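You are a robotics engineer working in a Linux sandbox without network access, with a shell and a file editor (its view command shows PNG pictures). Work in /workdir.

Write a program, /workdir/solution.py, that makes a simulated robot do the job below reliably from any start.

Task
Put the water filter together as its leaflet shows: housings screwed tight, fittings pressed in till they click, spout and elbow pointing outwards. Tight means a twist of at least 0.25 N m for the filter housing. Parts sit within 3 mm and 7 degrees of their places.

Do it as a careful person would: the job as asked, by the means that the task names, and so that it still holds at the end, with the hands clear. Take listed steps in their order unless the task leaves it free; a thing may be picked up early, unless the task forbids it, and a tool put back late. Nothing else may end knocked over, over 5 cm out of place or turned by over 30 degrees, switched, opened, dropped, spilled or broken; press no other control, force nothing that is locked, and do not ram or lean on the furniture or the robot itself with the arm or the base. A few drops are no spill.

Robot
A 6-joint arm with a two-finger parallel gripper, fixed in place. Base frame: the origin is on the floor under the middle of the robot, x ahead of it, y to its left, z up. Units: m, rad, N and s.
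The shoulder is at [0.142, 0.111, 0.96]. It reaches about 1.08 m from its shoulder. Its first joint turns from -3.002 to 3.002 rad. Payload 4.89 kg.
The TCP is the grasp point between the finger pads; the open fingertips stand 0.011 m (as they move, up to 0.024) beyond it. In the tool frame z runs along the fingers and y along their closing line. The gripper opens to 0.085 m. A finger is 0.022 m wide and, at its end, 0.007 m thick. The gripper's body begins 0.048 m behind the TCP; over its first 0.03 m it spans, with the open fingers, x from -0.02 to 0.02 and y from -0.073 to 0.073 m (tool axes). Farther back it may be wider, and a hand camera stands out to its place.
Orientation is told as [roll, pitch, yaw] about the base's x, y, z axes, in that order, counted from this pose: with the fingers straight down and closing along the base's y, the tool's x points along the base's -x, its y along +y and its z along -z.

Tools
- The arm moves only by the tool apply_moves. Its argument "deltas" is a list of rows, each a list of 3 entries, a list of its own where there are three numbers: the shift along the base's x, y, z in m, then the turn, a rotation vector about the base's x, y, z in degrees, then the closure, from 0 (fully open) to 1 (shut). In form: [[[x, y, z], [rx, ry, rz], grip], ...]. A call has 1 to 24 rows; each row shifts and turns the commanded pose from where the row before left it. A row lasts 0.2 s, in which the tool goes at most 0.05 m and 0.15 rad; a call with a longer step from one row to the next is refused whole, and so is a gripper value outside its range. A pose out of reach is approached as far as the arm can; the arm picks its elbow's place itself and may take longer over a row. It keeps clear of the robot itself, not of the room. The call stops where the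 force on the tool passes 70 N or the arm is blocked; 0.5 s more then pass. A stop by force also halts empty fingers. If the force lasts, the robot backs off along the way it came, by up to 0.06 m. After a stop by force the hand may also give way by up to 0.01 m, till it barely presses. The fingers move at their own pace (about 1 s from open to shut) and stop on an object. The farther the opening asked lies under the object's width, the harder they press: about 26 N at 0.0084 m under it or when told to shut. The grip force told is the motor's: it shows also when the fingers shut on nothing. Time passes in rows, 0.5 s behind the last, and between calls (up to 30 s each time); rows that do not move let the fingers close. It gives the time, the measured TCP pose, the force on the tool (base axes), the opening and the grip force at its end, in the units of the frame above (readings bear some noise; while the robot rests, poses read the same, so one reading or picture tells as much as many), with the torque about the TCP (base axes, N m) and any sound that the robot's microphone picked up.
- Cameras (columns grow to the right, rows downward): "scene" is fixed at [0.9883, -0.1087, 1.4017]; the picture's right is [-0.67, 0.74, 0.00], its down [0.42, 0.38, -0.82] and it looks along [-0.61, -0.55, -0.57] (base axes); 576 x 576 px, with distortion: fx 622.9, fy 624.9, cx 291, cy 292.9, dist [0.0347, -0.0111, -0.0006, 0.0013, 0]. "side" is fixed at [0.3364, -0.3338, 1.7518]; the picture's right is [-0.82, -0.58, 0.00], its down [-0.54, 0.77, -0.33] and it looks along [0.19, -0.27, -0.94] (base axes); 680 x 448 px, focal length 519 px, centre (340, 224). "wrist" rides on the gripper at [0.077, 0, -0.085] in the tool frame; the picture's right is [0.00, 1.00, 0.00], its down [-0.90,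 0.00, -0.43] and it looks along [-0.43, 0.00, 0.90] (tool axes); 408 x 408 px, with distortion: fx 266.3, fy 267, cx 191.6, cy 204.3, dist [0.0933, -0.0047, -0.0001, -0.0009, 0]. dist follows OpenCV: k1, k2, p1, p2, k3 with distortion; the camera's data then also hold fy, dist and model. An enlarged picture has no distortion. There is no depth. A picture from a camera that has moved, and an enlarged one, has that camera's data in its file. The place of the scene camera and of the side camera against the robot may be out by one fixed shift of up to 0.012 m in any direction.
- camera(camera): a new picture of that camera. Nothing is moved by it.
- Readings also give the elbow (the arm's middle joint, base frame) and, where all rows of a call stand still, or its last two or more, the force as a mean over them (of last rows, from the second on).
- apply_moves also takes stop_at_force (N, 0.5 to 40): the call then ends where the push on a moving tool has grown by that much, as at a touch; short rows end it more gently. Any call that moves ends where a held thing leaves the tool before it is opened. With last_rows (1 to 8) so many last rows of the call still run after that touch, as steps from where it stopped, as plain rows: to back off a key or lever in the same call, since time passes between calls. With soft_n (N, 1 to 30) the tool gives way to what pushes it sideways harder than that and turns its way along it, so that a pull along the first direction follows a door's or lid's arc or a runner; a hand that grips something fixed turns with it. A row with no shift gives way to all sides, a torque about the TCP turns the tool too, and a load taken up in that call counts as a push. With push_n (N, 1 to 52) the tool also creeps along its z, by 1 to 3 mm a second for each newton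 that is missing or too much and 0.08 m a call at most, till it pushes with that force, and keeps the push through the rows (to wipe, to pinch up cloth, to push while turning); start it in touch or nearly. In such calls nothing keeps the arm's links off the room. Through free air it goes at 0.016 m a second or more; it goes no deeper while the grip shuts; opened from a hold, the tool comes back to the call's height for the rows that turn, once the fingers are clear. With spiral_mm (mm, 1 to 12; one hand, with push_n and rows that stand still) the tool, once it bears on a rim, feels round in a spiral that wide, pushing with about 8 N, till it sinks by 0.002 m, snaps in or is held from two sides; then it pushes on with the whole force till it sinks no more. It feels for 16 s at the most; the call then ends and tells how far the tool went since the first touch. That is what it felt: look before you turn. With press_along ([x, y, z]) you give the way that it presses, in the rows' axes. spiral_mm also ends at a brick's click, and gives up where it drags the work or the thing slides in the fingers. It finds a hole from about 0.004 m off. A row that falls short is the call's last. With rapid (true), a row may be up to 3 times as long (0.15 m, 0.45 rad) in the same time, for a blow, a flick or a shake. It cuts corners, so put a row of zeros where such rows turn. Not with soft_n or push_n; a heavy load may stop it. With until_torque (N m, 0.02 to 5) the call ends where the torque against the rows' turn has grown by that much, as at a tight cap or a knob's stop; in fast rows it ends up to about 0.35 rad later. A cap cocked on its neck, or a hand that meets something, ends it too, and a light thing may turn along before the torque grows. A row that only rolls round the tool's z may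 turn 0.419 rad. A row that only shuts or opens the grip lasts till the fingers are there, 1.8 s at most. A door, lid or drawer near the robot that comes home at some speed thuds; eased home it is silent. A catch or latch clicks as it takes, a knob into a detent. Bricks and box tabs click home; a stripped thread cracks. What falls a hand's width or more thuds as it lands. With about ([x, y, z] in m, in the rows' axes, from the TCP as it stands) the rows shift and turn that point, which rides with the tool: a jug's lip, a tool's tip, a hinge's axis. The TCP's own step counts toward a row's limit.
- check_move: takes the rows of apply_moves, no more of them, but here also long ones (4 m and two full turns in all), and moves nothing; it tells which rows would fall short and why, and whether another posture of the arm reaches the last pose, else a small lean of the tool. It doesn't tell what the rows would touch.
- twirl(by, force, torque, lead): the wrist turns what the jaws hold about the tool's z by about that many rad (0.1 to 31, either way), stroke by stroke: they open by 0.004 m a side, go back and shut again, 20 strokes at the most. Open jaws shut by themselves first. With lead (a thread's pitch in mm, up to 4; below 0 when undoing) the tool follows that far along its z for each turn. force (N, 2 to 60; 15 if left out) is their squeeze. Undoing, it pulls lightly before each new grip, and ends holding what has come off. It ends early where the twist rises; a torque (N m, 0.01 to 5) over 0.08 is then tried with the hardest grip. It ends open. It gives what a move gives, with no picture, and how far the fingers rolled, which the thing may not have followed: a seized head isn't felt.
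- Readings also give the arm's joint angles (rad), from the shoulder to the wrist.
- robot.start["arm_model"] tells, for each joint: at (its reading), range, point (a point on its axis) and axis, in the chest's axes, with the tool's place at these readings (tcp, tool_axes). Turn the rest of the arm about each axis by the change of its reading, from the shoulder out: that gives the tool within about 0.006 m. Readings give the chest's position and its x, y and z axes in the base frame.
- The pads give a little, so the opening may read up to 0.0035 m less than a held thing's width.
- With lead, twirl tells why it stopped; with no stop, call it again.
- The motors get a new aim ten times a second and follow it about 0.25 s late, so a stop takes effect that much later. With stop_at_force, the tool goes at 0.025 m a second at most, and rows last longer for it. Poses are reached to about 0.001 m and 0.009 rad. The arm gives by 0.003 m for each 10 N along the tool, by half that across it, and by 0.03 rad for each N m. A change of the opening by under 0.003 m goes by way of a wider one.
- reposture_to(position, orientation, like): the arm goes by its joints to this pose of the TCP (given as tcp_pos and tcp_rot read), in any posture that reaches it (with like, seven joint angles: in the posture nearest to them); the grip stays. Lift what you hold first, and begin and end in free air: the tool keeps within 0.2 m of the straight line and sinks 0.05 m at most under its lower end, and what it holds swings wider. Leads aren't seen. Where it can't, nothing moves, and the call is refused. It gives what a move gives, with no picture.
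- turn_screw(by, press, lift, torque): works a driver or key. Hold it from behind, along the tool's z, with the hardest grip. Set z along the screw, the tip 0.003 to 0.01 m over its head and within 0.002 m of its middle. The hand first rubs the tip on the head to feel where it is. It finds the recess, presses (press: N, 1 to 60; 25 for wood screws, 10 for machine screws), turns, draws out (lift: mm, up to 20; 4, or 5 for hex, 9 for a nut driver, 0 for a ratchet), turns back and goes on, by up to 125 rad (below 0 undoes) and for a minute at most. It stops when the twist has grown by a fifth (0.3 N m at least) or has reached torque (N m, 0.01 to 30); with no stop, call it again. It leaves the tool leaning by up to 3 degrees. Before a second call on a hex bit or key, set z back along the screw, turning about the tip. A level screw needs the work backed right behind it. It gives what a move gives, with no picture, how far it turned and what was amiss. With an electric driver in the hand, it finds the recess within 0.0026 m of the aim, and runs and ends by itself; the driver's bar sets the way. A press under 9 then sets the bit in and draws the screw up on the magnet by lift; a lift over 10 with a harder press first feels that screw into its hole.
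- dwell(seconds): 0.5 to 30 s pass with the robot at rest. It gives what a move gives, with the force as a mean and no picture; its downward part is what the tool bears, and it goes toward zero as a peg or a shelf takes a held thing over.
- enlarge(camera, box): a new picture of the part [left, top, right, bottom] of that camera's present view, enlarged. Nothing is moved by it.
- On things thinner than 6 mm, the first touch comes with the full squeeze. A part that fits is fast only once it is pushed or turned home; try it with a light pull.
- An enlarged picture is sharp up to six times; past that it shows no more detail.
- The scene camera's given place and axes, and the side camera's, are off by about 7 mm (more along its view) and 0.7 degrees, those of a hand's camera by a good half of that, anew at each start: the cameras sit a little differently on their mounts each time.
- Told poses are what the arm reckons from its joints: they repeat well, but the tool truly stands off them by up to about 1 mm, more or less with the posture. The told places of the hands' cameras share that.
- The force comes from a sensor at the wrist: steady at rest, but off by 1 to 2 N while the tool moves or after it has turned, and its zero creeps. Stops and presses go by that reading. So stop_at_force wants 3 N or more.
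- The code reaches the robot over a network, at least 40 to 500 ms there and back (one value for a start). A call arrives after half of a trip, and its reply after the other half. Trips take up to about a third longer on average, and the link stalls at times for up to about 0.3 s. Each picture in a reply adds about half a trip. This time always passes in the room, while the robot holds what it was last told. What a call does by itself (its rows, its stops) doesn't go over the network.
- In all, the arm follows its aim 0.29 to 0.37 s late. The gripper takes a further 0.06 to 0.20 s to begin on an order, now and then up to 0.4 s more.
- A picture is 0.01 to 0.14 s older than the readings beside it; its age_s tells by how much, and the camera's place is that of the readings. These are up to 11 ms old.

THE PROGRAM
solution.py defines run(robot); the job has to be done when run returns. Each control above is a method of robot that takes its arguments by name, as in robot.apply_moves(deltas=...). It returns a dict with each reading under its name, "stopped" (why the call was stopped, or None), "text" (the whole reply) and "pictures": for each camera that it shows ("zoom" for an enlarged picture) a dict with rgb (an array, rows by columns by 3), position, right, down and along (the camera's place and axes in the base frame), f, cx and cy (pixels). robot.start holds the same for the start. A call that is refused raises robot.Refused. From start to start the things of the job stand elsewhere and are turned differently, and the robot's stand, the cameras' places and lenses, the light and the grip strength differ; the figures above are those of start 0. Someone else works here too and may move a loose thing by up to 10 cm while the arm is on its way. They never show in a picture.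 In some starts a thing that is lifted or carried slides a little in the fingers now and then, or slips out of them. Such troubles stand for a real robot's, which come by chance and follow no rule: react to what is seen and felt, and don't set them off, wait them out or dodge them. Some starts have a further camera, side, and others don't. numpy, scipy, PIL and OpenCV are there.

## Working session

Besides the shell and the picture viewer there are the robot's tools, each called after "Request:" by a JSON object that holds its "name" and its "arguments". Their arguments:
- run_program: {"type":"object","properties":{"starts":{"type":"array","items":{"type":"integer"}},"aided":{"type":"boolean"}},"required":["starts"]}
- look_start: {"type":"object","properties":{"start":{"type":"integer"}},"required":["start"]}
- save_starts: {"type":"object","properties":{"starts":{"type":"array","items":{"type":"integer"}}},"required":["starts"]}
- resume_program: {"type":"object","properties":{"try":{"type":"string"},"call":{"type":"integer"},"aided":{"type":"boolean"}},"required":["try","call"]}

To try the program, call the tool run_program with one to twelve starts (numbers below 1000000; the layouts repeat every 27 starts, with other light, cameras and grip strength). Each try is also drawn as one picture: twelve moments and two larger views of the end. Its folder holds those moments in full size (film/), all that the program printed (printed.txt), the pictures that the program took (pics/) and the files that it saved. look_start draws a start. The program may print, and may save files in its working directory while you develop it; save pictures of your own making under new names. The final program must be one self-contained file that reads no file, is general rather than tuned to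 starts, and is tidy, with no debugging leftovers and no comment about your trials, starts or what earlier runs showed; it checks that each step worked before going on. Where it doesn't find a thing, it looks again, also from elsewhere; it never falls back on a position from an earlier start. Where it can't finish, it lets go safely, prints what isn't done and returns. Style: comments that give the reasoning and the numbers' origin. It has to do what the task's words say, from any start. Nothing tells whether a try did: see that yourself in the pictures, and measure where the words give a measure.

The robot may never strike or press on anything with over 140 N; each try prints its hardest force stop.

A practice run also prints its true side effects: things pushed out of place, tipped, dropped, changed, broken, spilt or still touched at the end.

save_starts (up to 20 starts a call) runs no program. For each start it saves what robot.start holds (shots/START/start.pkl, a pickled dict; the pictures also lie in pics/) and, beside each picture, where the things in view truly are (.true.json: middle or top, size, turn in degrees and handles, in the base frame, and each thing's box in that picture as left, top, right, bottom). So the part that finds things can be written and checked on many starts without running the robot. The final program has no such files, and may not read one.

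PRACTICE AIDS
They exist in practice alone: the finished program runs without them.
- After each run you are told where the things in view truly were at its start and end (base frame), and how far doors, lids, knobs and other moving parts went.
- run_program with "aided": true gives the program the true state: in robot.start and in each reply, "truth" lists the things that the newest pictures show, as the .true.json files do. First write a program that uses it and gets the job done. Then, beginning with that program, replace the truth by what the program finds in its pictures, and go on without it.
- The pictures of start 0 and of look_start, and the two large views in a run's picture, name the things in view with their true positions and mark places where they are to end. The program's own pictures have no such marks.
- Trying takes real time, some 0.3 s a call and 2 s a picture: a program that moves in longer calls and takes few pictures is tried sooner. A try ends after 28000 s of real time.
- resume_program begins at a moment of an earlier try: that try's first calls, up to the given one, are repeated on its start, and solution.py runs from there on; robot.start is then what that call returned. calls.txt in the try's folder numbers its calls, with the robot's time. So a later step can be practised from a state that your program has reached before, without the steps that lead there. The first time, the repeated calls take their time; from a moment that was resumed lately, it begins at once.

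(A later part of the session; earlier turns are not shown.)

```bash
cd /workdir/dev; cat p4_b_plan.py
```

```text
# --------------------------------------------------------------------------
# Planning: how to hold a part so that it can be both taken and set down
# --------------------------------------------------------------------------

# The hand always comes and goes straight down and up, so only the poses at the two
# ends need checking. The arm is true to about 1 mm, and a fitted pose to 1 mm more.
SIDE_GAP, FLOOR_GAP = 2.5 * MM, 1.2 * MM
# The play between each open pad and the part, how far the hand backs out before it rises,
# and the cost of both, when taking a part and when letting go. Only the spout needs the
# later ones: fingers that close aslant on it need a wide play, and its bow overhangs them.
TAKING = ((6 * MM, 0.0, 0.0), (3.5 * MM, 0.0, 0.5), (15 * MM, 0.0, 0.3))
LEAVING = ((3.5 * MM, 0.0, 0.0), (15 * MM, 0.0, 0.3), (3.5 * MM, 55 * MM, 0.6))
LEANS = sorted({sign * lean for sign in (1, -1)
                for lean in (0, 8, 15, 22, 30, 38, 45, 53, 60, 75, 90, 105, 120, 128, 135, 150, 165, 180)})
EASY = 4.0  # a transfer that costs more than this is worth a detour
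Hold = namedtuple('Hold', 'grip tool middle family cost')
End = namedtuple('End', 'cost pose play back')
Transfer = namedtuple('Transfer', 'cost hold source target seat')


class Seat:
    """A place for a part, at `offset` in a fixture's frame. The part has to go in
    by `depth` (mm) against up to `force`, and is looked at from the heights `stations`.
    It may point any way unless it is `aimed`."""

    def __init__(self, fixture, offset, depth=0.0, force=4.0, stations=(), aimed=False, clicks=False):
        self.fixture, self.offset, self.depth, self.force = fixture, offset, depth * MM, force
        self.aimed, self.clicks, self.filled = aimed, clicks, False
        self.stations = [height * MM for height in (*stations, depth + 18)]

    @property
    def pose(self):
        return self.fixture.pose @ self.offset

    def poses(self, kind):
        """All the poses that would do for a part."""
        if self.aimed or kind.is_round:
            return likenesses(kind, self.pose)
        return [self.pose @ frame(yaw=yaw * DEG) for yaw in range(0, 360, 15)]


def likenesses(kind, pose):
    """A pose and its turns about a round part's axis, as far as the fingers, which
    close along the part's y, stay about level."""
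    if not kind.is_round:
        return [pose]
    if abs(pose[2, 2]) > 0.95:
        return [pose @ frame(yaw=yaw * DEG) for yaw in range(0, 360, 15)]
    level = heading(pose[2, :2])
    return [pose @ frame(yaw=level), pose @ frame(yaw=level + math.pi)]


def floor_under(kind, pose):
    """The height that the fingertips have to keep above. A stem may be in a hole."""
    return place(pose, kind.points)[:, 2].min() + (kind.stem if stands(pose) else 0.0)


def pinches(kind):
    """Grips across the outermost points of a lying part, from any side. They serve
    to fetch it out from beside a wall, where no finger fits for a proper grip."""
    found = []
    for rest, yaw in itertools.product(kind.lying, range(0, 180, 5)):
        turned = frame(yaw=yaw * DEG) @ rest
        points = place(turned, kind.points) / MM
        first, second = (points[np.abs(points[:, 1] - end) < 0.3].mean(axis=0)
                         for end in (points[:, 1].min(), points[:, 1].max()))
        along, width, rise = np.abs(second - first)
        # The line between the two points has to lie well within the friction's cone.
        if math.hypot(along, rise) < 0.35 * width and along < 12 and width < 60:
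            middle = (*(first + second)[:2] / 2, min(first[2], second[2]))
            axes = inv(turned) @ frame(np.multiply(middle, MM), pitch=90 * DEG)
            found.append(Grip(round(width), -along / 2 - 2, along / 2 + 2, (0,), axes, 4, along + 3.5))
    return found


def stem_view(eye):
    """The cost of watching the spout's stem from a point: infinite where the bow gets in
    between, and growing as the view gets too end-on to tell the collar's edges apart."""
    bow = [(solid, np.eye(4)) for solid in SPOUT.solids[3:]]
    if hidden(eye, np.vstack([circle(25, 0, count=8), circle(10, 45, count=8)]), bow).any():
        return math.inf
    return max(0.0, 1 - norm(eye[:2]) / (75 * MM))


@lru_cache(maxsize=None)
def holds(kind):
    """All ways to hold a part. The tool leans about its closing line, and the middle
    of the grip lies `aside` of the pads' centre line and `depth` from their tips."""
    found = []
    asides, depths = lattice((0, -4, 4, -7, 7, -9.5, 9.5), (0, 0.7, 1.5, 2.2, 3, 4.5, 6, 8, 11, 15), (0,)).T[:2]
    for number, grip in enumerate([*kind.grips, *pinches(kind)]):
        line = place(grip.axes, np.outer(np.linspace(grip.low, grip.high, 25), UP))
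        length, middle, tip = grip.high - grip.low, line.mean(axis=0), fingertip(grip.width)
        spots = np.column_stack([asides, 0 * asides, tip - depths])
        proper = number < len(kind.grips)
        for azimuth, lean in itertools.product(grip.azimuths, LEANS if proper else (-105, -90, -75, 75, 90, 105)):
            turned = grip.axes @ frame(yaw=azimuth * DEG, pitch=lean * DEG) @ DOWN
            view = stem_view(middle + turned[:3, :3] @ CAMERA[:3, 3]) if kind is SPOUT else 0.0
            if view == math.inf:
                continue
            x, _, z = (spots[:, None] + (line - middle) @ turned[:3, :3]).T
            contacts = length * np.mean((np.abs(x) < PAD_HALF) & (z < tip) & (z > tip - PAD_LENGTH), axis=0)
            # A long line of contact, well inside the pads, keeps a part from tipping or dropping.
            costs = 1.5 * (1 - contacts / length) + 30 * np.abs(asides) + 20 * np.maximum(0, 8 * MM - depths)
            costs += view + (0.3 * number if proper else 1.5)
            for spot, cost in zip(spots[contacts > grip.cover], costs[contacts > grip.cover]):
                tool = shifted(turned, middle - turned[:3, :3] @ spot - turned[:3, 3])
                found.append(Hold(grip, tool, middle, (number, azimuth, lean, spot[0]), cost))
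    return found


def headroom(kind, pose, hold):
    """How far the hand has to rise from a part for its fingertips to clear it."""
    tips = place(pose @ hold.tool, [(x, 0, fingertip(hold.grip.width)) for x in (-PAD_HALF, PAD_HALF)])
    return place(pose, kind.points)[:, 2].max() - tips[:, 2].min() + 12 * MM


def passes(kind, pose, hold, play, back):
    """Whether the open hand, `back` from its grip, goes straight up past the part itself.
    Since the part's place is known well, the balls can do without their margin."""
    hand = moved_balls(pose @ hold.tool @ frame(-back * UP), hand_balls(hold.grip.width + 2 * play))
    hand[:, 3] = np.maximum(0, hand[:, 3] - 3 * MM)
    itself = Obstacles()
    itself.add_thing(Thing(kind, pose))
    return itself.gap(hand) > 1.5 * MM


@lru_cache(maxsize=None)
def hold_table(kind):
    """The holds' tool poses, widths, fingertip lengths and costs as arrays."""
    return [np.array(column) for column in zip(*(
        (hold.tool, hold.grip.width, fingertip(hold.grip.width), hold.cost) for hold in holds(kind)))]


def lean_cost(lean):
    return 0.4 * lean + 0.8 * lean ** 2


def least_lean(kind, poses, most):
    """For each hold, the least lean of the tool among the part's poses at which the
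    fingertips stay off the floor; infinite if there is none up to `most`."""
    tools, widths, tips, _ = hold_table(kind)
    least = np.full(len(tools), np.inf)
    for height_row, floor in {(tuple(pose[2].round(4)), round(floor_under(kind, pose), 4)) for pose in poses}:
        x, y, z, height = (np.array(height_row) @ tools).T
        lowest = height + z * tips - np.abs(x) * PAD_HALF - np.abs(y) * (widths / 2 + 7.5 * MM)
        lean = np.arccos(np.clip(-z, -1, 1))
        least = np.where((lowest > floor + FLOOR_GAP) & (lean < most), np.minimum(least, lean), least)
    return least


class Planner:
    """Chooses grasps and places for one thing, as if the things `without` were gone.
    Its costs are in arbitrary units; 1 is about a lean of 50 degrees, or a neighbour
    that is barely missed."""

    def __init__(self, bench, thing, without=()):
        self.bench, self.arm, self.thing, self.kind = bench, bench.arm, thing, thing.kind
        self.obstacles = bench.obstacles([thing, *without])
        self.ends = {}

    def strain(self, tool, balls, rise):
        """The cost of a tool pose for a hand of these balls; infinite where that pose,
        or the one `rise` above it, cannot be had."""
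        linkage = self.arm.linkage
        angles = linkage.allowed(tool)
        if angles is None or linkage.allowed(shifted(tool, rise * UP)) is None:
            return math.inf
        hand, arm = self.arm.body(tool, angles, balls)
        if min(over_table(hand) - FLOOR_GAP + 0.1 * MM, over_table(arm)) < 0:
            return math.inf
        hand[:, 2] += SIDE_GAP - FLOOR_GAP + 0.1 * MM
        gaps = np.minimum(self.obstacles.gaps(hand), self.obstacles.gaps(arm))
        if gaps.min(initial=1) < SIDE_GAP:
            return math.inf
        # A new try should differ from one that went wrong.
        repeats = sum(norm((tool - other)[:2, 3]) < 40 * MM and norm(turn_between(tool, other)) < 20 * DEG
                      for other in self.bench.mishaps)
        return (lean_cost(tilt(tool @ DOWN)) + np.sum(np.maximum(0, 1 - gaps / (15 * MM)) ** 2)
                + max(0.0, 0.6 - angles[2]) + 0.02 * abs(angles[5]) + 0.8 * repeats)

    def best_end(self, poses, hold, plays, rise=0.0):
        """The easiest End among the part's poses for a hold. The hand must be able to
        rise clear of the part, and at least by `rise`."""
        key = (poses[0].tobytes(), len(poses), id(hold), plays, rise)
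        if key not in self.ends:
            rise, best = max(rise, headroom(self.kind, poses[0], hold)), End(math.inf, None, None, None)
            for play, back, extra in plays:
                if (best.cost < extra + lean_cost(tilt(poses[0] @ hold.tool @ DOWN))
                        or self.kind is not SPOUT and play + back > 6 * MM):
                    continue
                costs = [self.strain(pose @ hold.tool, sweep(hold.grip.width, play, back), rise) for pose in poses]
                index = np.argmin(costs)
                if costs[index] + extra < best.cost and passes(self.kind, poses[index], hold, play, back):
                    best = End(costs[index] + extra, poses[index], play, back)
            self.ends[key] = best
        return self.ends[key]

    def transfer(self, seat, source=None, only=None):
        """The best Transfer of the part (as if at `source`) to a seat, or None. With no
        seat, the part is to stay where it is. `only` picks out the holds to try."""
        kind = self.kind
        sources = likenesses(kind, self.thing.pose if source is None else source)
        targets = seat.poses(kind) if seat else sources
        bounds = (hold_table(kind)[3] + lean_cost(least_lean(kind, sources, 62 * DEG))
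                  + lean_cost(least_lean(kind, targets, 78 * DEG)))
        best, tried = Transfer(math.inf, None, None, None, seat), Counter()
        for index in np.argsort(bounds):
            hold = holds(kind)[index]
            if bounds[index] >= best.cost:
                break
            too_weak = hold.grip.bears < (seat.force if seat else math.inf)
            if tried[hold.family] == 2 or too_weak or only and not only(hold):
                continue
            tried[hold.family] += 1
            start = end = self.best_end(sources, hold, TAKING)
            cost = hold.cost + start.cost
            if seat and cost < best.cost:
                end = self.best_end(targets, hold, LEAVING, seat.stations[0])
                cost += end.cost
            if cost < best.cost:
                best = Transfer(cost, hold, start, end, seat)
        return best if best.hold else None

    def free_spots(self):
        """Two roomy spots on the mat within easy reach, in the rack's frame."""
        ranked = []
        for spot in lattice(range(-250, 251, 20), range(50, 331, 20), (0,)):
            there = place(self.bench.rack.pose, spot)
            room = self.obstacles.gap(np.array([[*there, self.kind.radius + 10 * MM]]))
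            reach = norm((there - self.arm.linkage.shoulder)[:2])
            if room > -5 * MM:
                way = norm((there - self.thing.centre)[:2])
                ranked.append((0.5 * way - 10 * room + 3 * max(0.0, reach - 0.7, 0.5 - reach), *spot))
        spots = []
        for _, *spot in sorted(ranked):
            if len(spots) < 2 and all(norm(np.subtract(spot, other)) > 120 * MM for other in spots):
                spots.append(spot)
        return spots

    @cached_property
    def perches(self):
        """Seats where the part can stand upright for a while. The rack has holes for the
        parts with a stem, and the spout has its block."""
        bench, kind = self.bench, self.kind
        if not kind.stem:
            return [Seat(bench.rack, frame(spot)) for spot in self.free_spots()]
        sink = kind.stem / MM
        seats = [Seat(bench.rack, at_mm(x, 0, RACK_TOP - sink), sink, 6)
                 for x in (WIDE_HOLES if kind is BUNG else NARROW_HOLES)]
        if kind is SPOUT and bench.block.pose is not None:
            seats.append(Seat(bench.block, at_mm(0, 0, BLOCK_TOP - sink), sink, 6))
        obstacles = bench.obstacles([self.thing, bench.rack, bench.block])
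        return [seat for seat in seats if obstacles.gap(np.array([[*seat.pose[:3, 3], 30 * MM]])) > 0]

    def beds(self, rests):
        """Seats on the mat for the part in any of these rests, turned eight ways."""
        return [Seat(self.bench.rack, frame(spot, yaw * DEG) @ rest, aimed=True)
                for spot in self.free_spots() for rest in rests for yaw in range(0, 360, 45)]

    def options(self, seats, source=None):
        """The Transfers to these seats, best first. The spout's own block holds it best."""
        return sorted(filter(None, (self.transfer(seat, source) for seat in seats)),
                      key=lambda move: (move.seat.fixture.kind is not BLOCK, move.cost))

    def upright_way(self, seat, source=None):
        """(cost, first Transfer) of the part's way to its seat: straight there if that
        is easy, else by way of a stand for a new grip."""
        direct = self.transfer(seat, source)
        best = (direct.cost, direct) if direct else (math.inf, None)
        if best[0] > EASY:
            for detour in self.options(self.perches, source):
                onward = self.transfer(seat, detour.target.pose)
                if onward:
                    return min(best, (detour.cost + onward.cost, detour), key=lambda way: way[0])
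        return best

    def towards(self, seat):
        """The next Transfer on the part's way to its seat, or None. A part that cannot
        be stood up from where it lies is first laid out in the open. One that stands on
        its head is let go at 112 degrees: it falls back only from beyond 124."""
        move = self.upright_way(seat)[1]
        if move:
            return move
        ways = []
        for detour in self.options(self.beds(self.kind.lying)):
            ways.append((detour.cost + self.upright_way(seat, detour.target.pose)[0], detour))
            if ways[-1][0] < detour.cost + EASY:
                break
        cost, move = min(ways, key=lambda way: way[0], default=(math.inf, None))
        if cost < math.inf:
            return move
        if tilt(self.thing.pose) > 150 * DEG:
            return next(iter(self.options(self.beds([self.kind.resting(112, 0)]))), None)
        return None

    def asides(self):
        """Transfers that get the part out of the way, best first. The spout may stay in
        its hole, with its bow turned elsewhere."""
        seats, pose = [], self.thing.pose
        for seat in self.perches:
            if norm((seat.pose - pose)[:2, 3]) > 10 * MM:
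                seats.append(seat)
            elif self.kind is SPOUT:
                now = heading(pose[:3, 0]) - heading(seat.pose[:3, 0])
                seats += [Seat(seat.fixture, seat.offset @ frame(yaw=now + turn * DEG), STEM, seat.force, aimed=True)
                          for turn in range(45, 360, 45)]
        return self.options(seats) or self.options(self.beds(self.kind.rests))

    def drag(self):
        """(tool pose, shift) to pull a low part to where it has more room or is easier to
        reach, with the shut fingertips pressed on its top; None if there is no such way."""
        def room(shift):
            return self.obstacles.gap(moved_balls(shifted(pose, shift), self.kind.balls))

        def ease(shift):
            return room(shift) - max(0.8, norm((self.thing.centre + shift - self.arm.linkage.shoulder)[:2]))

        pose, stay, spots = self.thing.pose, np.zeros(3), []
        if np.ptp(self.thing.heights) > 60 * MM:
            return None
        points = place(pose, self.kind.points)
        for solid in self.kind.solids:
            own = place(pose, solid.points)
            crest = own[own[:, 2] > own[:, 2].max() - 0.5 * MM]
            spots += [spot for spot in (crest.mean(axis=0), *crest[::len(crest) // 4 + 1])
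                      if points[norm((points - spot)[:, :2], axis=1) < 14 * MM, 2].max(initial=0) < spot[2] + 3 * MM]
        tips = [frame(spot, yaw * DEG, pitch * DEG) @ DOWN @ frame(-fingertip(0) * UP)
                for spot in spots for pitch in (0, 20, -20, 40, -40) for yaw in range(0, 360, 30)]
        tips = [tool for tool in tips if self.strain(tool, hand_balls(0), 30 * MM) < math.inf]
        shifts = [shift for far in (15, 25, 40) for shift in circle(far, 0, count=12)
                  if min(room(shift * part) for part in (0.2, 0.5, 0.75)) > min(room(stay), 3 * MM) - 0.5 * MM
                  and ease(shift) > ease(stay) + 3 * MM]
        for shift in sorted(shifts, key=lambda shift: 0.1 * norm(shift) - ease(shift))[:8]:
            costs = [sum(self.strain(shifted(tool, part * shift), hand_balls(0), 30 * MM) for part in (0, 0.5, 1))
                     for tool in tips]
            if min(costs, default=math.inf) < math.inf:
                return tips[np.argmin(costs)], shift
        return None
```

```bash
cd /workdir/dev; cat p4_c_hand.py p5_job.py
```

```text
# --------------------------------------------------------------------------
# Handling: taking a part, watching it in the fingers and setting it in
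# --------------------------------------------------------------------------

SQUEEZE = 10 * MM  # the grip is at its hardest from 8.4 mm under a part's width on
WHOLE = 1.0  # a span that gives the hand camera's whole view
# Where to try next when a part has come down on the rim, as (level, closing line) in mm.
# Chamfers catch about 1.4 mm. The fingers centre a part on their closing line, while
# across it lies the camera's line of sight, along which a fit is weakest.
DIPS = ((0, 0), (1.6, 0), (-1.6, 0), (3.2, 0), (-3.2, 0), (0.8, 1.6), (-0.8, -1.6),
        (-1.6, 1.6), (1.6, -1.6), (4.8, 0), (-4.8, 0))
TIGHT = 0.4  # N m; 0.25 is asked for, and the wrist's reading is not exact
# Freedom of a part along (level, closing line, up): as the fingers shut on it
# while it rests, and later, when it can only slide down or swing between the pads.
SETTLING = (1.5 * MM, 0.5 * MM, FIXED, 0.5 * DEG, 0.5 * DEG, 2 * DEG)
SLIDING = (0.3 * MM, 0.2 * MM, 6 * MM, 0.3 * DEG, 6 * DEG, 3 * DEG)
SWINGING = (0.3 * MM, 0.2 * MM, 0.5 * MM, 0.7 * DEG, 2 * DEG, 0.5 * DEG)


class Handler:
    """Carries out one Transfer at a time."""

    def __init__(self, bench):
        self.bench, self.arm = bench, bench.arm
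        self.move = None
        self.aim = bench.arm.pose  # the tool's pose at the end of the move that is under way
        self.taken_at = None  # the tool's pose when the fingers shut
        self.in_hand = None  # the held part's pose in the tool frame
        self.first_fit = None

    @property
    def kind(self):
        return self.bench.held.kind

    def load(self):
        return np.vstack([hand_balls(self.arm.opening), moved_balls(self.in_hand, self.kind.balls)])

    def has_part(self):
        """Empty fingers shut by the whole SQUEEZE."""
        return self.arm.opening > self.move.hold.grip.width - 0.7 * SQUEEZE

    def fits(self, tool, end):
        """Whether the hand can be at a tool pose at all and open there, with no margin."""
        angles = self.arm.linkage.joints(tool)
        if angles is None:
            return False
        balls = np.vstack(self.arm.body(tool, angles, sweep(self.move.hold.grip.width, end.play)))
        return min(over_table(balls), self.bench.obstacles().gap(balls)) > -0.5 * MM

    def check_grip(self):
        if not self.has_part():
            raise Trouble('the fingers are empty')

    def look_in_hand(self):
        centre = place(self.arm.pose @ self.in_hand, self.kind.centre)
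        return self.arm.picture(centre, 2.4 * self.kind.radius + 30 * MM)

    def pad_axes(self):
        """The level direction between the pads, their closing line, and up between them."""
        closing = self.arm.pose[:3, 1]
        level = unit(np.cross(closing, UP))
        return np.column_stack([level, closing, np.cross(level, closing)])

    def fit_in_hand(self, view, in_hand, sigma, others=()):
        """The held part's pose in the tool frame, fitted to a view."""
        tool = self.arm.pose
        return inv(tool) @ refine([view], self.kind, tool @ in_hand, sigma, others, (8, 5, 3, 2),
                                  self.pad_axes(), self.move.hold.middle)

    def take(self, thing, move):
        """Come down on a part, after a last look at it from right above, and grip it."""
        arm, bench, kind, hold = self.arm, self.bench, thing.kind, move.hold
        thing.pose, self.aim = move.source.pose, move.source.pose @ hold.tool
        arm.fingers(hold.grip.width + 2 * move.source.play)
        above = headroom(kind, thing.pose, hold) * UP
        bench.go(shifted(thing.pose @ hold.tool, above))
        moved = bench.check([arm.picture(thing.centre, WHOLE)])
        if moved:
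            raise Trouble(f'a {moved[0].kind.name} seems to have moved')
        view, others = arm.picture(thing.centre, 2.4 * kind.radius + 30 * MM), bench.cover(thing.centre, [thing])
        pose = refine([view], kind, thing.pose, (2 * MM, 2 * MM, FIXED, FIXED, FIXED, 2 * DEG), others,
                      (10, 6, 3, 2), pivot=hold.middle)
        if match(view, kind, pose, others)[0] < GONE:
            raise Trouble('it does not show under the hand')
        thing.pose, tool = pose, pose @ hold.tool
        arm.move(shifted(tool, above))
        if arm.feel(tool, 5) and arm.pose[2, 3] > tool[2, 3] + 1.5 * MM:
            arm.move(shifted(tool, above))
            raise Trouble('the hand met something on its way down')
        arm.fingers(hold.grip.width - SQUEEZE)
        bench.held, self.move, self.taken_at, self.in_hand = thing, move, arm.pose, inv(hold.tool)
        self.check_grip()
        view = self.look_in_hand()
        # The fingers centre the part on their closing line; otherwise it stays where it was.
        in_hand = inv(arm.pose) @ thing.pose
        in_hand[1, 3] -= place(in_hand, hold.middle)[1]
        self.in_hand = self.fit_in_hand(view, in_hand, SETTLING, others)
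        self.first_fit = self.fit_in_hand(view, self.in_hand, SLIDING, others)

    def watch(self):
        """Note how the part has slid: down as the hand is turned now, or as it was when
        it took the part. Only the change since the first fit counts, so that errors of
        the part's model cancel. A slide of 2 mm costs 0.15 or more of the match, and a
        change of light seldom 0.06. Paint is left out, since it fails in the hand's shadow."""
        def score(in_hand):
            return edge_match(view, self.kind, self.arm.pose @ in_hand)[0] + 0.06 * (in_hand is self.first_fit)

        self.check_grip()
        view, now, then = self.look_in_hand(), -self.arm.pose[2, :3], -self.taken_at[2, :3]
        sight = unit(place(self.in_hand, self.kind.centre) - CAMERA[:3, 3])
        # A slide along the line of sight does not show, so it is left to the DIPS.
        downs = [now] + [down for down in (unit(now + then), then) if down @ now < 0.97 and down @ sight < 0.9]
        fit = max([self.first_fit] + [self.fit_in_hand(view, shifted(self.first_fit, drop * MM * down), SLIDING)
                                      for down in downs for drop in (0, 1.5, 3, 5, 7, 10, 14)], key=score)
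        if score(fit) < GONE:
            raise Trouble('it does not show in the fingers')
        self.in_hand, self.first_fit = fit @ inv(self.first_fit) @ self.in_hand, fit

    def watch_foot(self, view):
        """Fit the foot of a spout that is held high up, where half a degree of swing is
        enough to miss the hole. Of equal fits, the one that needs no jump is likelier."""
        def fitted(seed):
            tube = [(solid, seed) for solid in SPOUT.solids[2:]]
            fit = refine([view], SPOUT_FOOT, seed, SWINGING, tube, (5, 3, 2), self.pad_axes(), middle)
            return edge_match(view, SPOUT_FOOT, fit, tube)[0] + 0.06 * (seed is pose), fit

        pose, middle = self.arm.pose @ self.in_hand, self.move.hold.middle
        jump = (slide(view, SPOUT_FOOT, pose, 12 * MM)[1] - pose)[:3, 3]
        lever = pose[:3, :3] @ (SPOUT_FOOT.centre - middle)
        swung = twist(turn=np.cross(lever, jump) / (lever @ lever), about=place(pose, middle)) @ pose
        score, fit = max(fitted(pose), fitted(swung), key=lambda entry: entry[0])
        if score > 0.55:
            self.in_hand = inv(self.arm.pose) @ fit

    def sight(self, view, seat):
        """The shift with which a view shows a seat. It holds the arm's own error at this
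        posture, which is the same for the part in the hand."""
        fixture, spot = seat.fixture, seat.offset[:3, 3]
        others = self.bench.cover(seat.pose[:3, 3], [fixture])
        if self.bench.held:
            others += posed([Thing(self.kind, self.arm.pose @ self.in_hand)])
        pose = refine([view], fixture.kind, fixture.pose, (1.5 * MM, 1.5 * MM, FIXED, FIXED, FIXED, 0.1 * DEG),
                      others, (8, 5, 3, 2), pivot=spot)
        return place(pose, spot) - place(fixture.pose, spot)

    def line_up(self, height, dip=(0, 0)):
        """Look at the part and at its seat, and bring it over the seat at a height.
        Returns the tool's pose with the part home."""
        arm, seat, target = self.arm, self.move.seat, self.move.target.pose
        self.watch()
        if seat.depth:
            view = arm.picture(seat.pose[:3, 3], 0.13)
            if self.kind is SPOUT and self.move.hold.middle[2] > 0.12:
                self.watch_foot(view)
            target = shifted(target, self.sight(view, seat) + self.pad_axes()[:, :2] @ dip * MM * (1, 1, 0))
        home = target @ inv(self.in_hand)
        if not self.fits(home, self.move.target):
            raise Trouble('it has slid too far in the fingers')
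        if arm.feel(shifted(home, height * UP), 6, 4 * MM):
            raise Trouble('it met something over its seat')
        return home

    def bring(self):
        """Lift the part gently, since its stem may be in a hole, and take it to its seat."""
        arm, move = self.arm, self.move
        out = move.source.pose[:3, 2] if stands(move.source.pose) else UP
        arm.move(shifted(arm.pose, (self.kind.stem + 5 * MM) * out), 5 * MM)
        self.check_grip()
        self.aim = move.target.pose @ move.hold.tool
        first, *later = move.seat.stations
        self.bench.go(shifted(move.target.pose, first * UP) @ inv(self.in_hand), self.load())
        for height in later:
            if arm.feel(shifted(self.line_up(first), height * UP), 5, 4 * MM):
                raise Trouble('it met something over its seat')

    def set_in(self):
        """Lower the part by feel until it is home in its seat. A harder push is kept for a
        part that is past the chamfer, since on a rim it would flip out of the fingers."""
        arm, seat = self.arm, self.move.seat
        for dip in DIPS:
            home = self.line_up(seat.depth + 4 * MM, dip)
            arm.heard = ''
            left = self.press(home, seat.force)
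            if 0.5 * seat.depth < left < seat.depth - 2.6 * MM:
                left = self.press(home, seat.force + 4)
            if left < max(0.5 * seat.depth, 3 * MM):
                if 'snap' not in arm.heard and (seat.clicks or seat.force > 6 and left > 1 * MM):
                    self.press(home, 18)
                if 'snap' in arm.heard or not seat.clicks:
                    return
            elif 'snap' in arm.heard:
                return
            arm.move(shifted(home, seat.stations[-1] * UP), 5 * MM)
        raise Trouble('it does not go into its seat')

    def press(self, home, force):
        """Go down to a touch, and return how far from home that is. The aim lies deeper,
        since the arm gives by 0.3 mm for each newton and a slide may have been misjudged."""
        touched = self.arm.feel(shifted(home, -(9 + 0.3 * force) * MM * UP), force, 1.5 * MM)
        self.check_grip()
        if not touched:
            raise Trouble('it met nothing where its seat should be')
        return self.arm.pose[2, 3] - home[2, 3]

    def let_go(self, end):
        """Open the fingers and rise clear of the part, which rests at that End now."""
        arm, thing, hold = self.arm, self.bench.held, self.move.hold
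        self.bench.held, thing.pose = None, end.pose
        arm.fingers(max(arm.opening, hold.grip.width + 2 * end.play))
        rise = headroom(thing.kind, arm.pose @ self.in_hand, hold)
        if end.back:
            arm.move(arm.pose @ frame(-end.back * UP), 10 * MM)
        arm.move(shifted(arm.pose, rise * UP), 10 * MM)

    def origin(self):
        """The seat from which the held part was taken; its stem may have been in a hole."""
        bench, pose = self.bench, self.move.source.pose
        block = bench.block
        fixture = block if block.pose is not None and norm((block.pose - pose)[:2, 3]) < 10 * MM else bench.rack
        sunk = stands(pose) and pose[2, 3] > TABLE + 3 * MM
        return Seat(fixture, inv(fixture.pose) @ pose, sunk * self.kind.stem / MM)

    def give_back(self):
        """After trouble: put a held part back where it was taken, or note that it is gone."""
        arm, bench, thing = self.arm, self.bench, self.bench.held
        if thing is None:
            return
        try:
            self.check_grip()
            self.move = self.move._replace(target=self.move.source, seat=self.origin())
            self.bring()
            self.set_in()
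        except Trouble:
            if self.has_part():  # however it sits in the fingers, the hand itself fits there
                bench.go(shifted(self.taken_at, (self.kind.stem + 20 * MM) * UP), self.load())
                arm.feel(shifted(self.taken_at, -3 * MM * UP), 5)
        if self.has_part():
            self.let_go(self.move.source)
        else:
            bench.held, thing.pose, thing.was_at = None, None, place(arm.pose @ self.in_hand, thing.kind.centre)
            arm.fingers(self.move.hold.grip.width + 2 * self.move.source.play)

    def drag(self, thing, tool, shift):
        """Pull a part along under the shut fingertips. Aiming 1.5 mm deeper presses with 5 N."""
        arm = self.arm
        arm.fingers(0)
        self.bench.go(shifted(tool, 15 * MM * UP))
        if not arm.feel(shifted(tool, -5 * MM * UP), 3, 1 * MM):
            raise Trouble('the fingertips did not touch it')
        arm.move(shifted(arm.pose, -1.5 * MM * UP))
        arm.feel(shifted(arm.pose, shift), 15)
        thing.pose = shifted(thing.pose, (arm.pose - tool)[:3, 3] * (1, 1, 0))
        arm.move(shifted(arm.pose, 20 * MM * UP), 10 * MM)

    def twirl(self, by, torque):
        """Turn the held housing on its thread. Returns how far, and whether the twist stopped it."""
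        arm = self.arm
        stopped = arm.take(arm.robot.twirl(by=by, force=25, torque=torque, lead=math.copysign(PITCH, by)))
        arm.pose = arm.measured()
        arm.set_opening(arm.opening)
        return abs(arm.reply.get('fingers rolled', 0)), 'torque asked for' in str(stopped)

    def screw(self):
        """Screw the held housing down. One that binds long before the end of its thread
        is cocked; it is undone again, so that it can be lifted off for a new try."""
        full = 2 * math.pi * THREAD / PITCH
        rolled, tight = self.twirl(1.8 * full, TIGHT)
        if not tight or rolled < 0.7 * full:
            self.twirl(-min(rolled, full) - 2, 2 * TIGHT)
            self.let_go(self.move.target)
            raise Trouble(f'it did not get tight as it should, after {rolled:.1f} rad')
        end = self.move.target
        self.move = self.move._replace(target=end._replace(pose=shifted(end.pose, -THREAD * MM * UP)))


# --------------------------------------------------------------------------
# The job
# --------------------------------------------------------------------------

ATTEMPTS, PATIENCE = 16, 4  # moves and retries for one part, and repeats of one trouble


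def steps(bench):
    """(kind, seat) of all parts in the order of the leaflet."""
    base = bench.base
    for x, y in NECKS.values():
        yield SEAL, Seat(base, at_mm(x, y, PLATE_TOP), NECK_TOP - PLATE_TOP, 4)
    for paint, (x, y) in NECKS.items():
        yield CARTRIDGES[paint], Seat(base, at_mm(x, y, NECK_TOP), SPIGOT_TOP - NECK_TOP, 6)
    for paint in NECKS:
        cartridge = bench.things[LOOSE.index(CARTRIDGES[paint])]
        yield BUNG, Seat(cartridge, at_mm(0, 0, CARTRIDGE_TOP - BUNG_STEM), BUNG_STEM, 8)
    # A housing is first lined up over the bung, and is set down on the start of its thread.
    start = HOUSING_FOOT + THREAD
    for x, y in NECKS.values():
        yield HOUSING, Seat(base, at_mm(x, y, start), NECK_TOP - start, 4, (133,))
    # The spout's port is at the base's +x end and the elbow's at its -x end.
    for kind, paint, yaw in ((METER, 'black', None), (STOPPER, 'red', None), (VALVE, 'orange', None),
                             (SPOUT, 'steel', 0.0), (ELBOW, 'blue', math.pi)):
        yield kind, Seat(base, at_mm(*PORTS[paint], PORT_TOP - STEM, yaw or 0.0), STEM, 10,
                         aimed=yaw is not None, clicks=True)


def is_upright(hold):
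    """Whether the tool's z lies on the part's axis, as it must for screwing."""
    return hold.family[2:] == (0, 0)


class Job:
    def __init__(self, robot):
        self.robot, self.arm = robot, Arm(robot)
        self.bench = Bench(self.arm)
        self.handler = Handler(self.bench)

    def choose(self, kind, seat):
        """The loose part of a kind that is easiest to bring to a seat."""
        def cost(thing):
            move = Planner(self.bench, thing).transfer(seat)
            return (move.cost if move else 10) + 5 * len(self.bench.on_top(thing, thing.pose))

        things = [thing for thing in self.bench.loose() if thing.kind is kind]
        if not things:
            raise Trouble('it is nowhere to be seen')
        return min(things, key=cost) if len(things) > 1 else things[0]

    def blocker(self, thing, seat):
        """A loose part that lies on the thing or on its seat, or None."""
        return next(iter(self.bench.on_top(thing, thing.pose) + self.bench.on_top(thing, seat.pose)), None)

    def make_way(self, thing, seat):
        """Put aside a loose part without which the thing could go its way, or else drag
        the thing out into the open."""
        near = self.bench.neighbours(thing, thing.centre) + self.bench.neighbours(thing, seat.pose[:3, 3])
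        for count in range(len(near)):
            if Planner(self.bench, thing, near[:count + 1]).towards(seat):
                return self.put_aside(near[count], lambda: Planner(self.bench, thing, near[:count]).towards(seat))
        pull = Planner(self.bench, thing).drag()
        if pull is None:
            raise Trouble('found no way to take it')
        return self.handler.drag(thing, *pull)

    def carry_out(self, thing, move):
        handler = self.handler
        handler.take(thing, move)
        handler.bring()
        handler.set_in()

    def put_aside(self, thing, is_clear):
        """Move a part away, if possible to where `is_clear()` comes true."""
        def helps(move):
            now, thing.pose = thing.pose, move.target.pose
            clear = is_clear()
            thing.pose = now
            return clear

        self.bench.confirm(thing)
        moves = Planner(self.bench, thing).asides()
        if not moves:
            raise Trouble(f'the {thing.kind.name} is in the way')
        move = next(filter(helps, moves), moves[0])
        self.carry_out(thing, move)
        self.handler.let_go(move.target)

    def screw_down(self, thing, seat):
        """Tighten a housing that stands on its thread, with a new grip if it was held aslant."""
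        if not is_upright(self.handler.move.hold):
            self.handler.let_go(self.handler.move.target)
            move = Planner(self.bench, thing).transfer(None, only=is_upright)
            if move is None:
                raise Trouble('the hand does not reach straight over it')
            self.handler.take(thing, move._replace(seat=seat))
        self.handler.screw()

    def inspect(self, thing, seat):
        """Look from aslant whether a part sits in its seat as it should. The task allows
        3 mm and 7 degrees; a part of that is left for the error of the look."""
        bench, kind, views = self.bench, thing.kind, []
        for _ in range(3):
            view = bench.look(thing.centre, 0.19 + kind.radius, 2.4 * kind.radius + 70 * MM, 40 * DEG, views, thing)
            views.append(view)
            home, others = shifted(thing.pose, self.handler.sight(view, seat)), bench.cover(thing.centre, [thing])
            fits = [refine([view], kind, shifted(home, rise * MM * UP), SEATED, others, pivot=(0, 0, 0))
                    for rise in range(0, 21, 2)]
            score, fit = max(((match(view, kind, fit, others)[0], fit) for fit in fits), key=lambda entry: entry[0])
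            turn = tilt(fit) if kind.is_round else norm(turn_between(home, fit))
            if score > FOUND and abs(fit[2, 3] - home[2, 3]) < 2.2 * MM and turn < 5 * DEG:
                return
        raise Trouble('it does not seem to sit right')

    def advance(self, kind, seat):
        """Make one move towards getting a part of a kind into a seat."""
        bench = self.bench
        thing = self.choose(kind, seat)
        bench.confirm(thing)
        other = self.blocker(thing, seat)
        if other:
            self.put_aside(other, lambda: not self.blocker(thing, seat) and Planner(bench, thing).towards(seat))
            return
        move = Planner(bench, thing).towards(seat)
        if move is None:
            self.make_way(thing, seat)
            return
        self.carry_out(thing, move)
        if move.seat is not seat:
            self.handler.let_go(move.target)
            return
        if kind is HOUSING:
            self.screw_down(thing, seat)
        # What has clicked or is tight stays in, whatever the look shows: a pull would lift the base.
        thing.mounted = seat.filled = seat.clicks or kind is HOUSING
        self.handler.let_go(self.handler.move.target)
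        if kind is HOUSING:
            bench.follow_base()
        self.inspect(thing, seat)
        thing.mounted = seat.filled = True

    def mount(self, kind, seat):
        """Get a part into a seat, starting afresh after any trouble; True if it is in."""
        troubles, upset, self.bench.mishaps = Counter(), False, []
        for _ in range(ATTEMPTS):
            try:
                self.handler.give_back()
                self.bench.recover(kind)
                if upset:
                    self.bench.follow_base()
                upset = False
                self.advance(kind, seat)
            except (Trouble, self.robot.Refused) as trouble:
                print(f'{kind.name}: {trouble}')
                troubles[str(trouble)] += 1
                self.bench.mishaps.append(self.handler.aim)
                upset = True
            if seat.filled or PATIENCE in troubles.values():
                break
        return seat.filled

    def stand_clear(self):
        """End with the hand empty, open and well above the filter."""
        self.handler.give_back()
        self.bench.look(self.bench.base.centre, 0.42)
        self.arm.fingers(FULL_OPEN)

    def persist(self, action):
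        """Do something, again if there is trouble; True if it was done."""
        for _ in range(PATIENCE):
            try:
                action()
                return True
            except (Trouble, self.robot.Refused) as trouble:
                print(trouble)
        return False


def run(robot):
    job = Job(robot)
    to_do = list(steps(job.bench))
    if job.persist(job.bench.explore):
        while to_do and job.mount(*to_do[0]):
            to_do.pop(0)
        job.persist(job.stand_clear)
    print('Not done: ' + ', '.join(kind.name for kind, _ in to_do) if to_do else 'The filter is assembled.')
```

```bash
cd /workdir/dev; cat tools.py; cat t_plan.py; cat x.py; cat t_sum.sh; cat ed.py; cat rec.py; ls ../runs | tail -30
```

```text
import sys,pickle,json,time; sys.path.insert(0,'/workdir/dev')
from main import *
from rec import load
RACKS={0:(.396,-.487,180),1:(.382,.498,270),3:(.444,-.442,180),4:(.385,.501,270),5:(.394,.442,270),6:(.447,-.438,180),7:(.389,-.444,180),8:(.406,.458,268),9:(.374,-.229,225),10:(.448,-.489,180),11:(.498,-.44,180),12:(.394,.469,270),13:(.397,.507,270),14:(.455,-.505,180),15:(.488,.45,270),16:(.392,.504,270)}
def views_of(run,mount=np.eye(4),gains=(1,1,1)):
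    out=[]; opening=.085
    for name,k,r in load(f'/workdir/runs/{run}/replies.pkl'):
        if 'opening' in r: opening=round(r['opening'],3)
        if name=='enlarge' and k['camera']=='wrist':
            v=View(r['pictures']['zoom'],mount,gains); v.tool=v.told@inv(CAMERA); v.hand=[(s,v.tool) for s in hand_solids(opening)]; v.truth=r.get('truth'); out.append(v)
    return out
def sheet(ims,cols,fn='/workdir/m.png',scale=1):
    ims=[np.dstack([np.clip(i*255,0,255).astype(np.uint8)]*3) if i.ndim==2 else i for i in ims]
    h=max(i.shape[0] for i in ims); w=max(i.shape[1] for i in ims); rows=-(-len(ims)//cols); W=np.zeros((h*rows,w*cols,3),np.uint8)
    for i,im in enumerate(ims): W[h*(i//cols):h*(i//cols)+im.shape[0],w*(i%cols):w*(i%cols)+im.shape[1]]=im
    if scale!=1: W=cv2.resize(W,None,fx=scale,fy=scale,interpolation=cv2.INTER_AREA)
    cv2.imwrite(fn,W[...,::-1])
def draw(v,items,scale=1,others=(),crop=None):
    im=cv2.resize(v.rgb,None,fx=scale,fy=scale,interpolation=cv2.INTER_CUBIC)
    for kind,pose in items:
        for u in (v.project(outline(v,kind,pose,others)[0])+.5)*scale-.5:
            cv2.circle(im,(int(u[0]*16),int(u[1]*16)),10,(255,0,255),-1,cv2.LINE_AA,4)
    return im
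class Replay:
    """feeds recorded replies; raises StopIteration at the end"""
    class Refused(Exception): pass
    def __init__(s,run):
        s.log=load(f'/workdir/runs/{run}/replies.pkl'); s.start=s.log[0][2]; s.i=1
    def __getattr__(s,name):
        def call(**k):
            s.last=(name,k)
            if s.i>=len(s.log): raise StopIteration(name,k)
            n,kk,r=s.log[s.i]; s.i+=1
            assert n==name,(s.i,n,name)
            return r
        return call
KINDS={k.name:k for k in list(CARTRIDGES.values())+[SEAL,BUNG,METER,STOPPER,VALVE,ELBOW,SPOUT,BASE]}
KINDS.update({'housing seal':SEAL,'cartridge bung':BUNG,'filter housing':HOUSING})
STARTS=(0,1,2,3,5,6,8,9,10,11,14,15)
def calibrated(n):
    mount,g,base=pickle.load(open('/workdir/dev/cal010.pkl','rb'))[n]
    V=views_of(f'010_start{n}',mount,g)
    T=load(f'/workdir/runs/010_start{n}/replies.pkl')[0][2]['truth']
    return V,base,T
def zooms(V,c):
    return [v for v in V if v.f>400 and norm(v.project(np.array(c))-v.size/2)<60]
def bench_at(run,call=None,tag=None):
    S=[s for s in load(f'/workdir/runs/{run}/states.pkl') if (call is None or s['n']<=call) and (tag is None or s['tag']==tag)][-1]
    with open(f'/workdir/runs/{run}/replies.pkl','rb') as f: first=pickle.load(f)[2]
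    class R: start=first
    b=Bench(Arm(R())); b.surveyed=True; al=[b.base,b.rack,b.rods]+b.things
    for t,p,m in zip(al,S['poses'],S['mounted']): t.pose,t.mounted=p,m
    b.arm.linkage.lamp=place(b.rack.pose,LAMP_AT)
    if S['held'] is not None: b.held=al[S['held']]
    b.arm.mount,b.arm.gains,b.arm.pose=S['mount'],S['gains'],S['pose']; b.arm.reply=dict(first,opening=S['opening']); b.S=S
    return b
def view_at(run,call,cache={}):
    if run not in cache: cache[run]=(load(f'/workdir/runs/{run}/replies.pkl'),load(f'/workdir/runs/{run}/states.pkl'))
    L,SS=cache[run]; S=[s for s in SS if s['n']==call and s['tag']=='picture'][0]
    v=View(L[call][2]['pictures']['zoom'],S['mount'],S['gains']); v.hand=[(s,S['pose']) for s in hand_solids(S['opening'])]; v.S=S; v.truth=L[call][2].get('truth')
    return v
"""kinematic dry run of the planner on stored scenes"""
from t_search import *
import os; DEBUG=os.environ.get('D')
def bench_of(n):
    class R: start=pickle.load(open(f'/workdir/shots/{n}/start.pkl','rb'))
    b=Bench(Arm(R())); b.surveyed=True
    for t,p in zip([b.base,b.rack,b.rods]+b.things,pickle.load(open(f'/workdir/dev/scene{n}.pkl','rb'))): t.pose=p
    b.arm.linkage.lamp=place(b.rack.pose,LAMP_AT)
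    return b
if __name__=='__main__':
  for n in map(int,sys.argv[1:]):
    b=bench_of(n); out=[]; t00=time.time()
    for kind,seat in steps(b):
        c=[t for t in b.loose() if t.kind is kind]
        if not c: out.append('none:'+kind.name); continue
        t=c[0]; s=kind.name.split()[-1][:4]+':'
        if b.on_top(t,t.pose): s+='UNDER '
        for k in range(4):
            t0=time.time(); P=Planner(b,t); m=P.towards(seat)
            if DEBUG and (m is None or DEBUG in kind.name): import t_why; print(s,' pick',t_why.why(P,t,likenesses(kind,t.pose),62*DEG,.03),'\n put',t_why.why(P,t,seat.poses(kind),93*DEG,seat.stations[0]))
            if m is None: s+='FAIL'; t.pose=seat.pose; break
            p=m.target.pose
            s+='%.1f(%d,%d%s)'%(m.cost,tilt(m.source.pose@m.hold.tool@DOWN)/DEG+.5,tilt(p@m.hold.tool@DOWN)/DEG+.5,('t' if m.source.play<.005 else '')+('p' if m.hold.family[0]>=len(kind.grips) else ''))
            if time.time()-t0>4: s+='[%ds]'%(time.time()-t0)
            t.pose=p
            if kind.is_round and tilt(p)>1.8: t.pose=frame((*t.centre[:2],TABLE),heading(p[:3,2]))@kind.rests[1]
            if m.seat is seat: break
            s+='>' if m.seat.depth else '_>'
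        if kind is HOUSING and not Planner(b,t).transfer(None,only=lambda h:h.family[2:]==(0,0)): s+='NOVERT'
        t.mounted=True; out+=[s] if len(s)>15 or 'FAIL' in s else []
    print(n,'%ds'%(time.time()-t00),' '.join(out),flush=True)
from t_why import *
b=bench_at('025_start14',672); t=[t for t in b.things if t.kind is SPOUT][0]; seat=list(steps(b))[15][1]
P=Planner(b,t); t0=time.time(); m=P.towards(seat); print(m and (m.cost,m.hold.family),time.time()-t0); d=P.drag(); print(d and (d[0][:3,3],tilt(d[0]@DOWN)/DEG,d[1]),time.time()-t0)
# start 12: the cocked seal
run='025_start12'; L=load(f'/workdir/runs/{run}/replies.pkl'); SS=load(f'/workdir/runs/{run}/states.pkl')
def mos(S):
    v=View(mosaic([L[S['n']-k][2]['pictures']['zoom'] for k in (3,2,1,0)]),S['mount'],S['gains']); v.hand=[(s,S['pose']) for s in hand_solids(S['opening'])]; return v
b=bench_at(run,81)
for lo,hi in ((76,86),(87,116)):
    V=[mos(S) for S in SS if S['tag']=='picture' and lo<=S['n']<=hi]; t0=time.time(); r=b.strays(V,SEAL)
    print(len(V),'%.0fs'%(time.time()-t0),[(round(s,2),np.round(place(p,SEAL.centre),3).tolist(),round(tilt(p)/DEG)) for s,p in r[:5]])
    for k in (BUNG,STOPPER,VALVE,METER,ELBOW,HOUSING,CARTRIDGES['yellow'],CARTRIDGES['black'],SPOUT):
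        t0=time.time(); r=b.strays(V,k); print('  ',k.name,'%.0fs'%(time.time()-t0),[round(s,2) for s,p in r[:3]])
# usage: t_sum.sh run : troubles, slides and repeated presses
for d in /workdir/runs/$1_start*; do echo "== $(basename $d)"; awk '/ take /{t=$4" "$5; n=0} /TROUBLE|check lost|dragged|Traceback|Error/{print} / press /{ if ($0 ~ / press (4|6|8|10)[ .]/) n++; if(n==3) print $1, "3+ presses", t} /watch/{split($0,a,"slid \\["); split(a[2],b,"[] ]"); if (b[1]^2+b[2]^2+b[3]^2>6) print}' $d/log.txt | sed 's/  */ /g' | cut -c1-140; done
def sub(fn,a,b,n=1):
    s=open(fn).read(); assert s.count(a)==n,(fn,s.count(a),a[:70]); open(fn,'w').write(s.replace(a,b))
def between(fn,a,z,b):
    s=open(fn).read(); assert s.count(a)==1,(fn,s.count(a),a[:70]); i=s.index(a); j=s.index(z,i+len(a)) if z else len(s); open(fn,'w').write(s[:i]+b+s[j:])
"""dev only: record every call and reply."""
import pickle, time, numpy as np
class Recorder:
    def __init__(s, robot):
        s._r=robot; s.start=robot.start; s.Refused=robot.Refused; s.f=open('replies.pkl','wb'); s.n=0; s.time=0; s.truth=robot.start.get('truth')
        pickle.dump(('start',{},robot.start),s.f); s.f.flush(); s.t0=time.time()
    def __getattr__(s,name):
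        fn=getattr(s._r,name)
        def call(**k):
            s.n+=1; r=fn(**k); s.time=r.get('time',s.time); s.truth=r.get('truth') or s.truth
            pickle.dump((name,k,r),s.f); s.f.flush()
            return r
        return call
def load(fn):
    out=[]
    with open(fn,'rb') as f:
        while True:
            try: out.append(pickle.load(f))
            except (EOFError,pickle.UnpicklingError): return out
016_start14
016_start3
016_start9
017_start9
018_start9
019_start9
020_start0
020_start1
021_start11
021_start3
021_start5
021_start9
022_start11
023_start11
024_start0
024_start1
024_start11
024_start2
024_start3
024_start4
024_start7
024_start8
025_start1
025_start10
025_start12
025_start13
025_start14
025_start15
025_start3
025_start6
```

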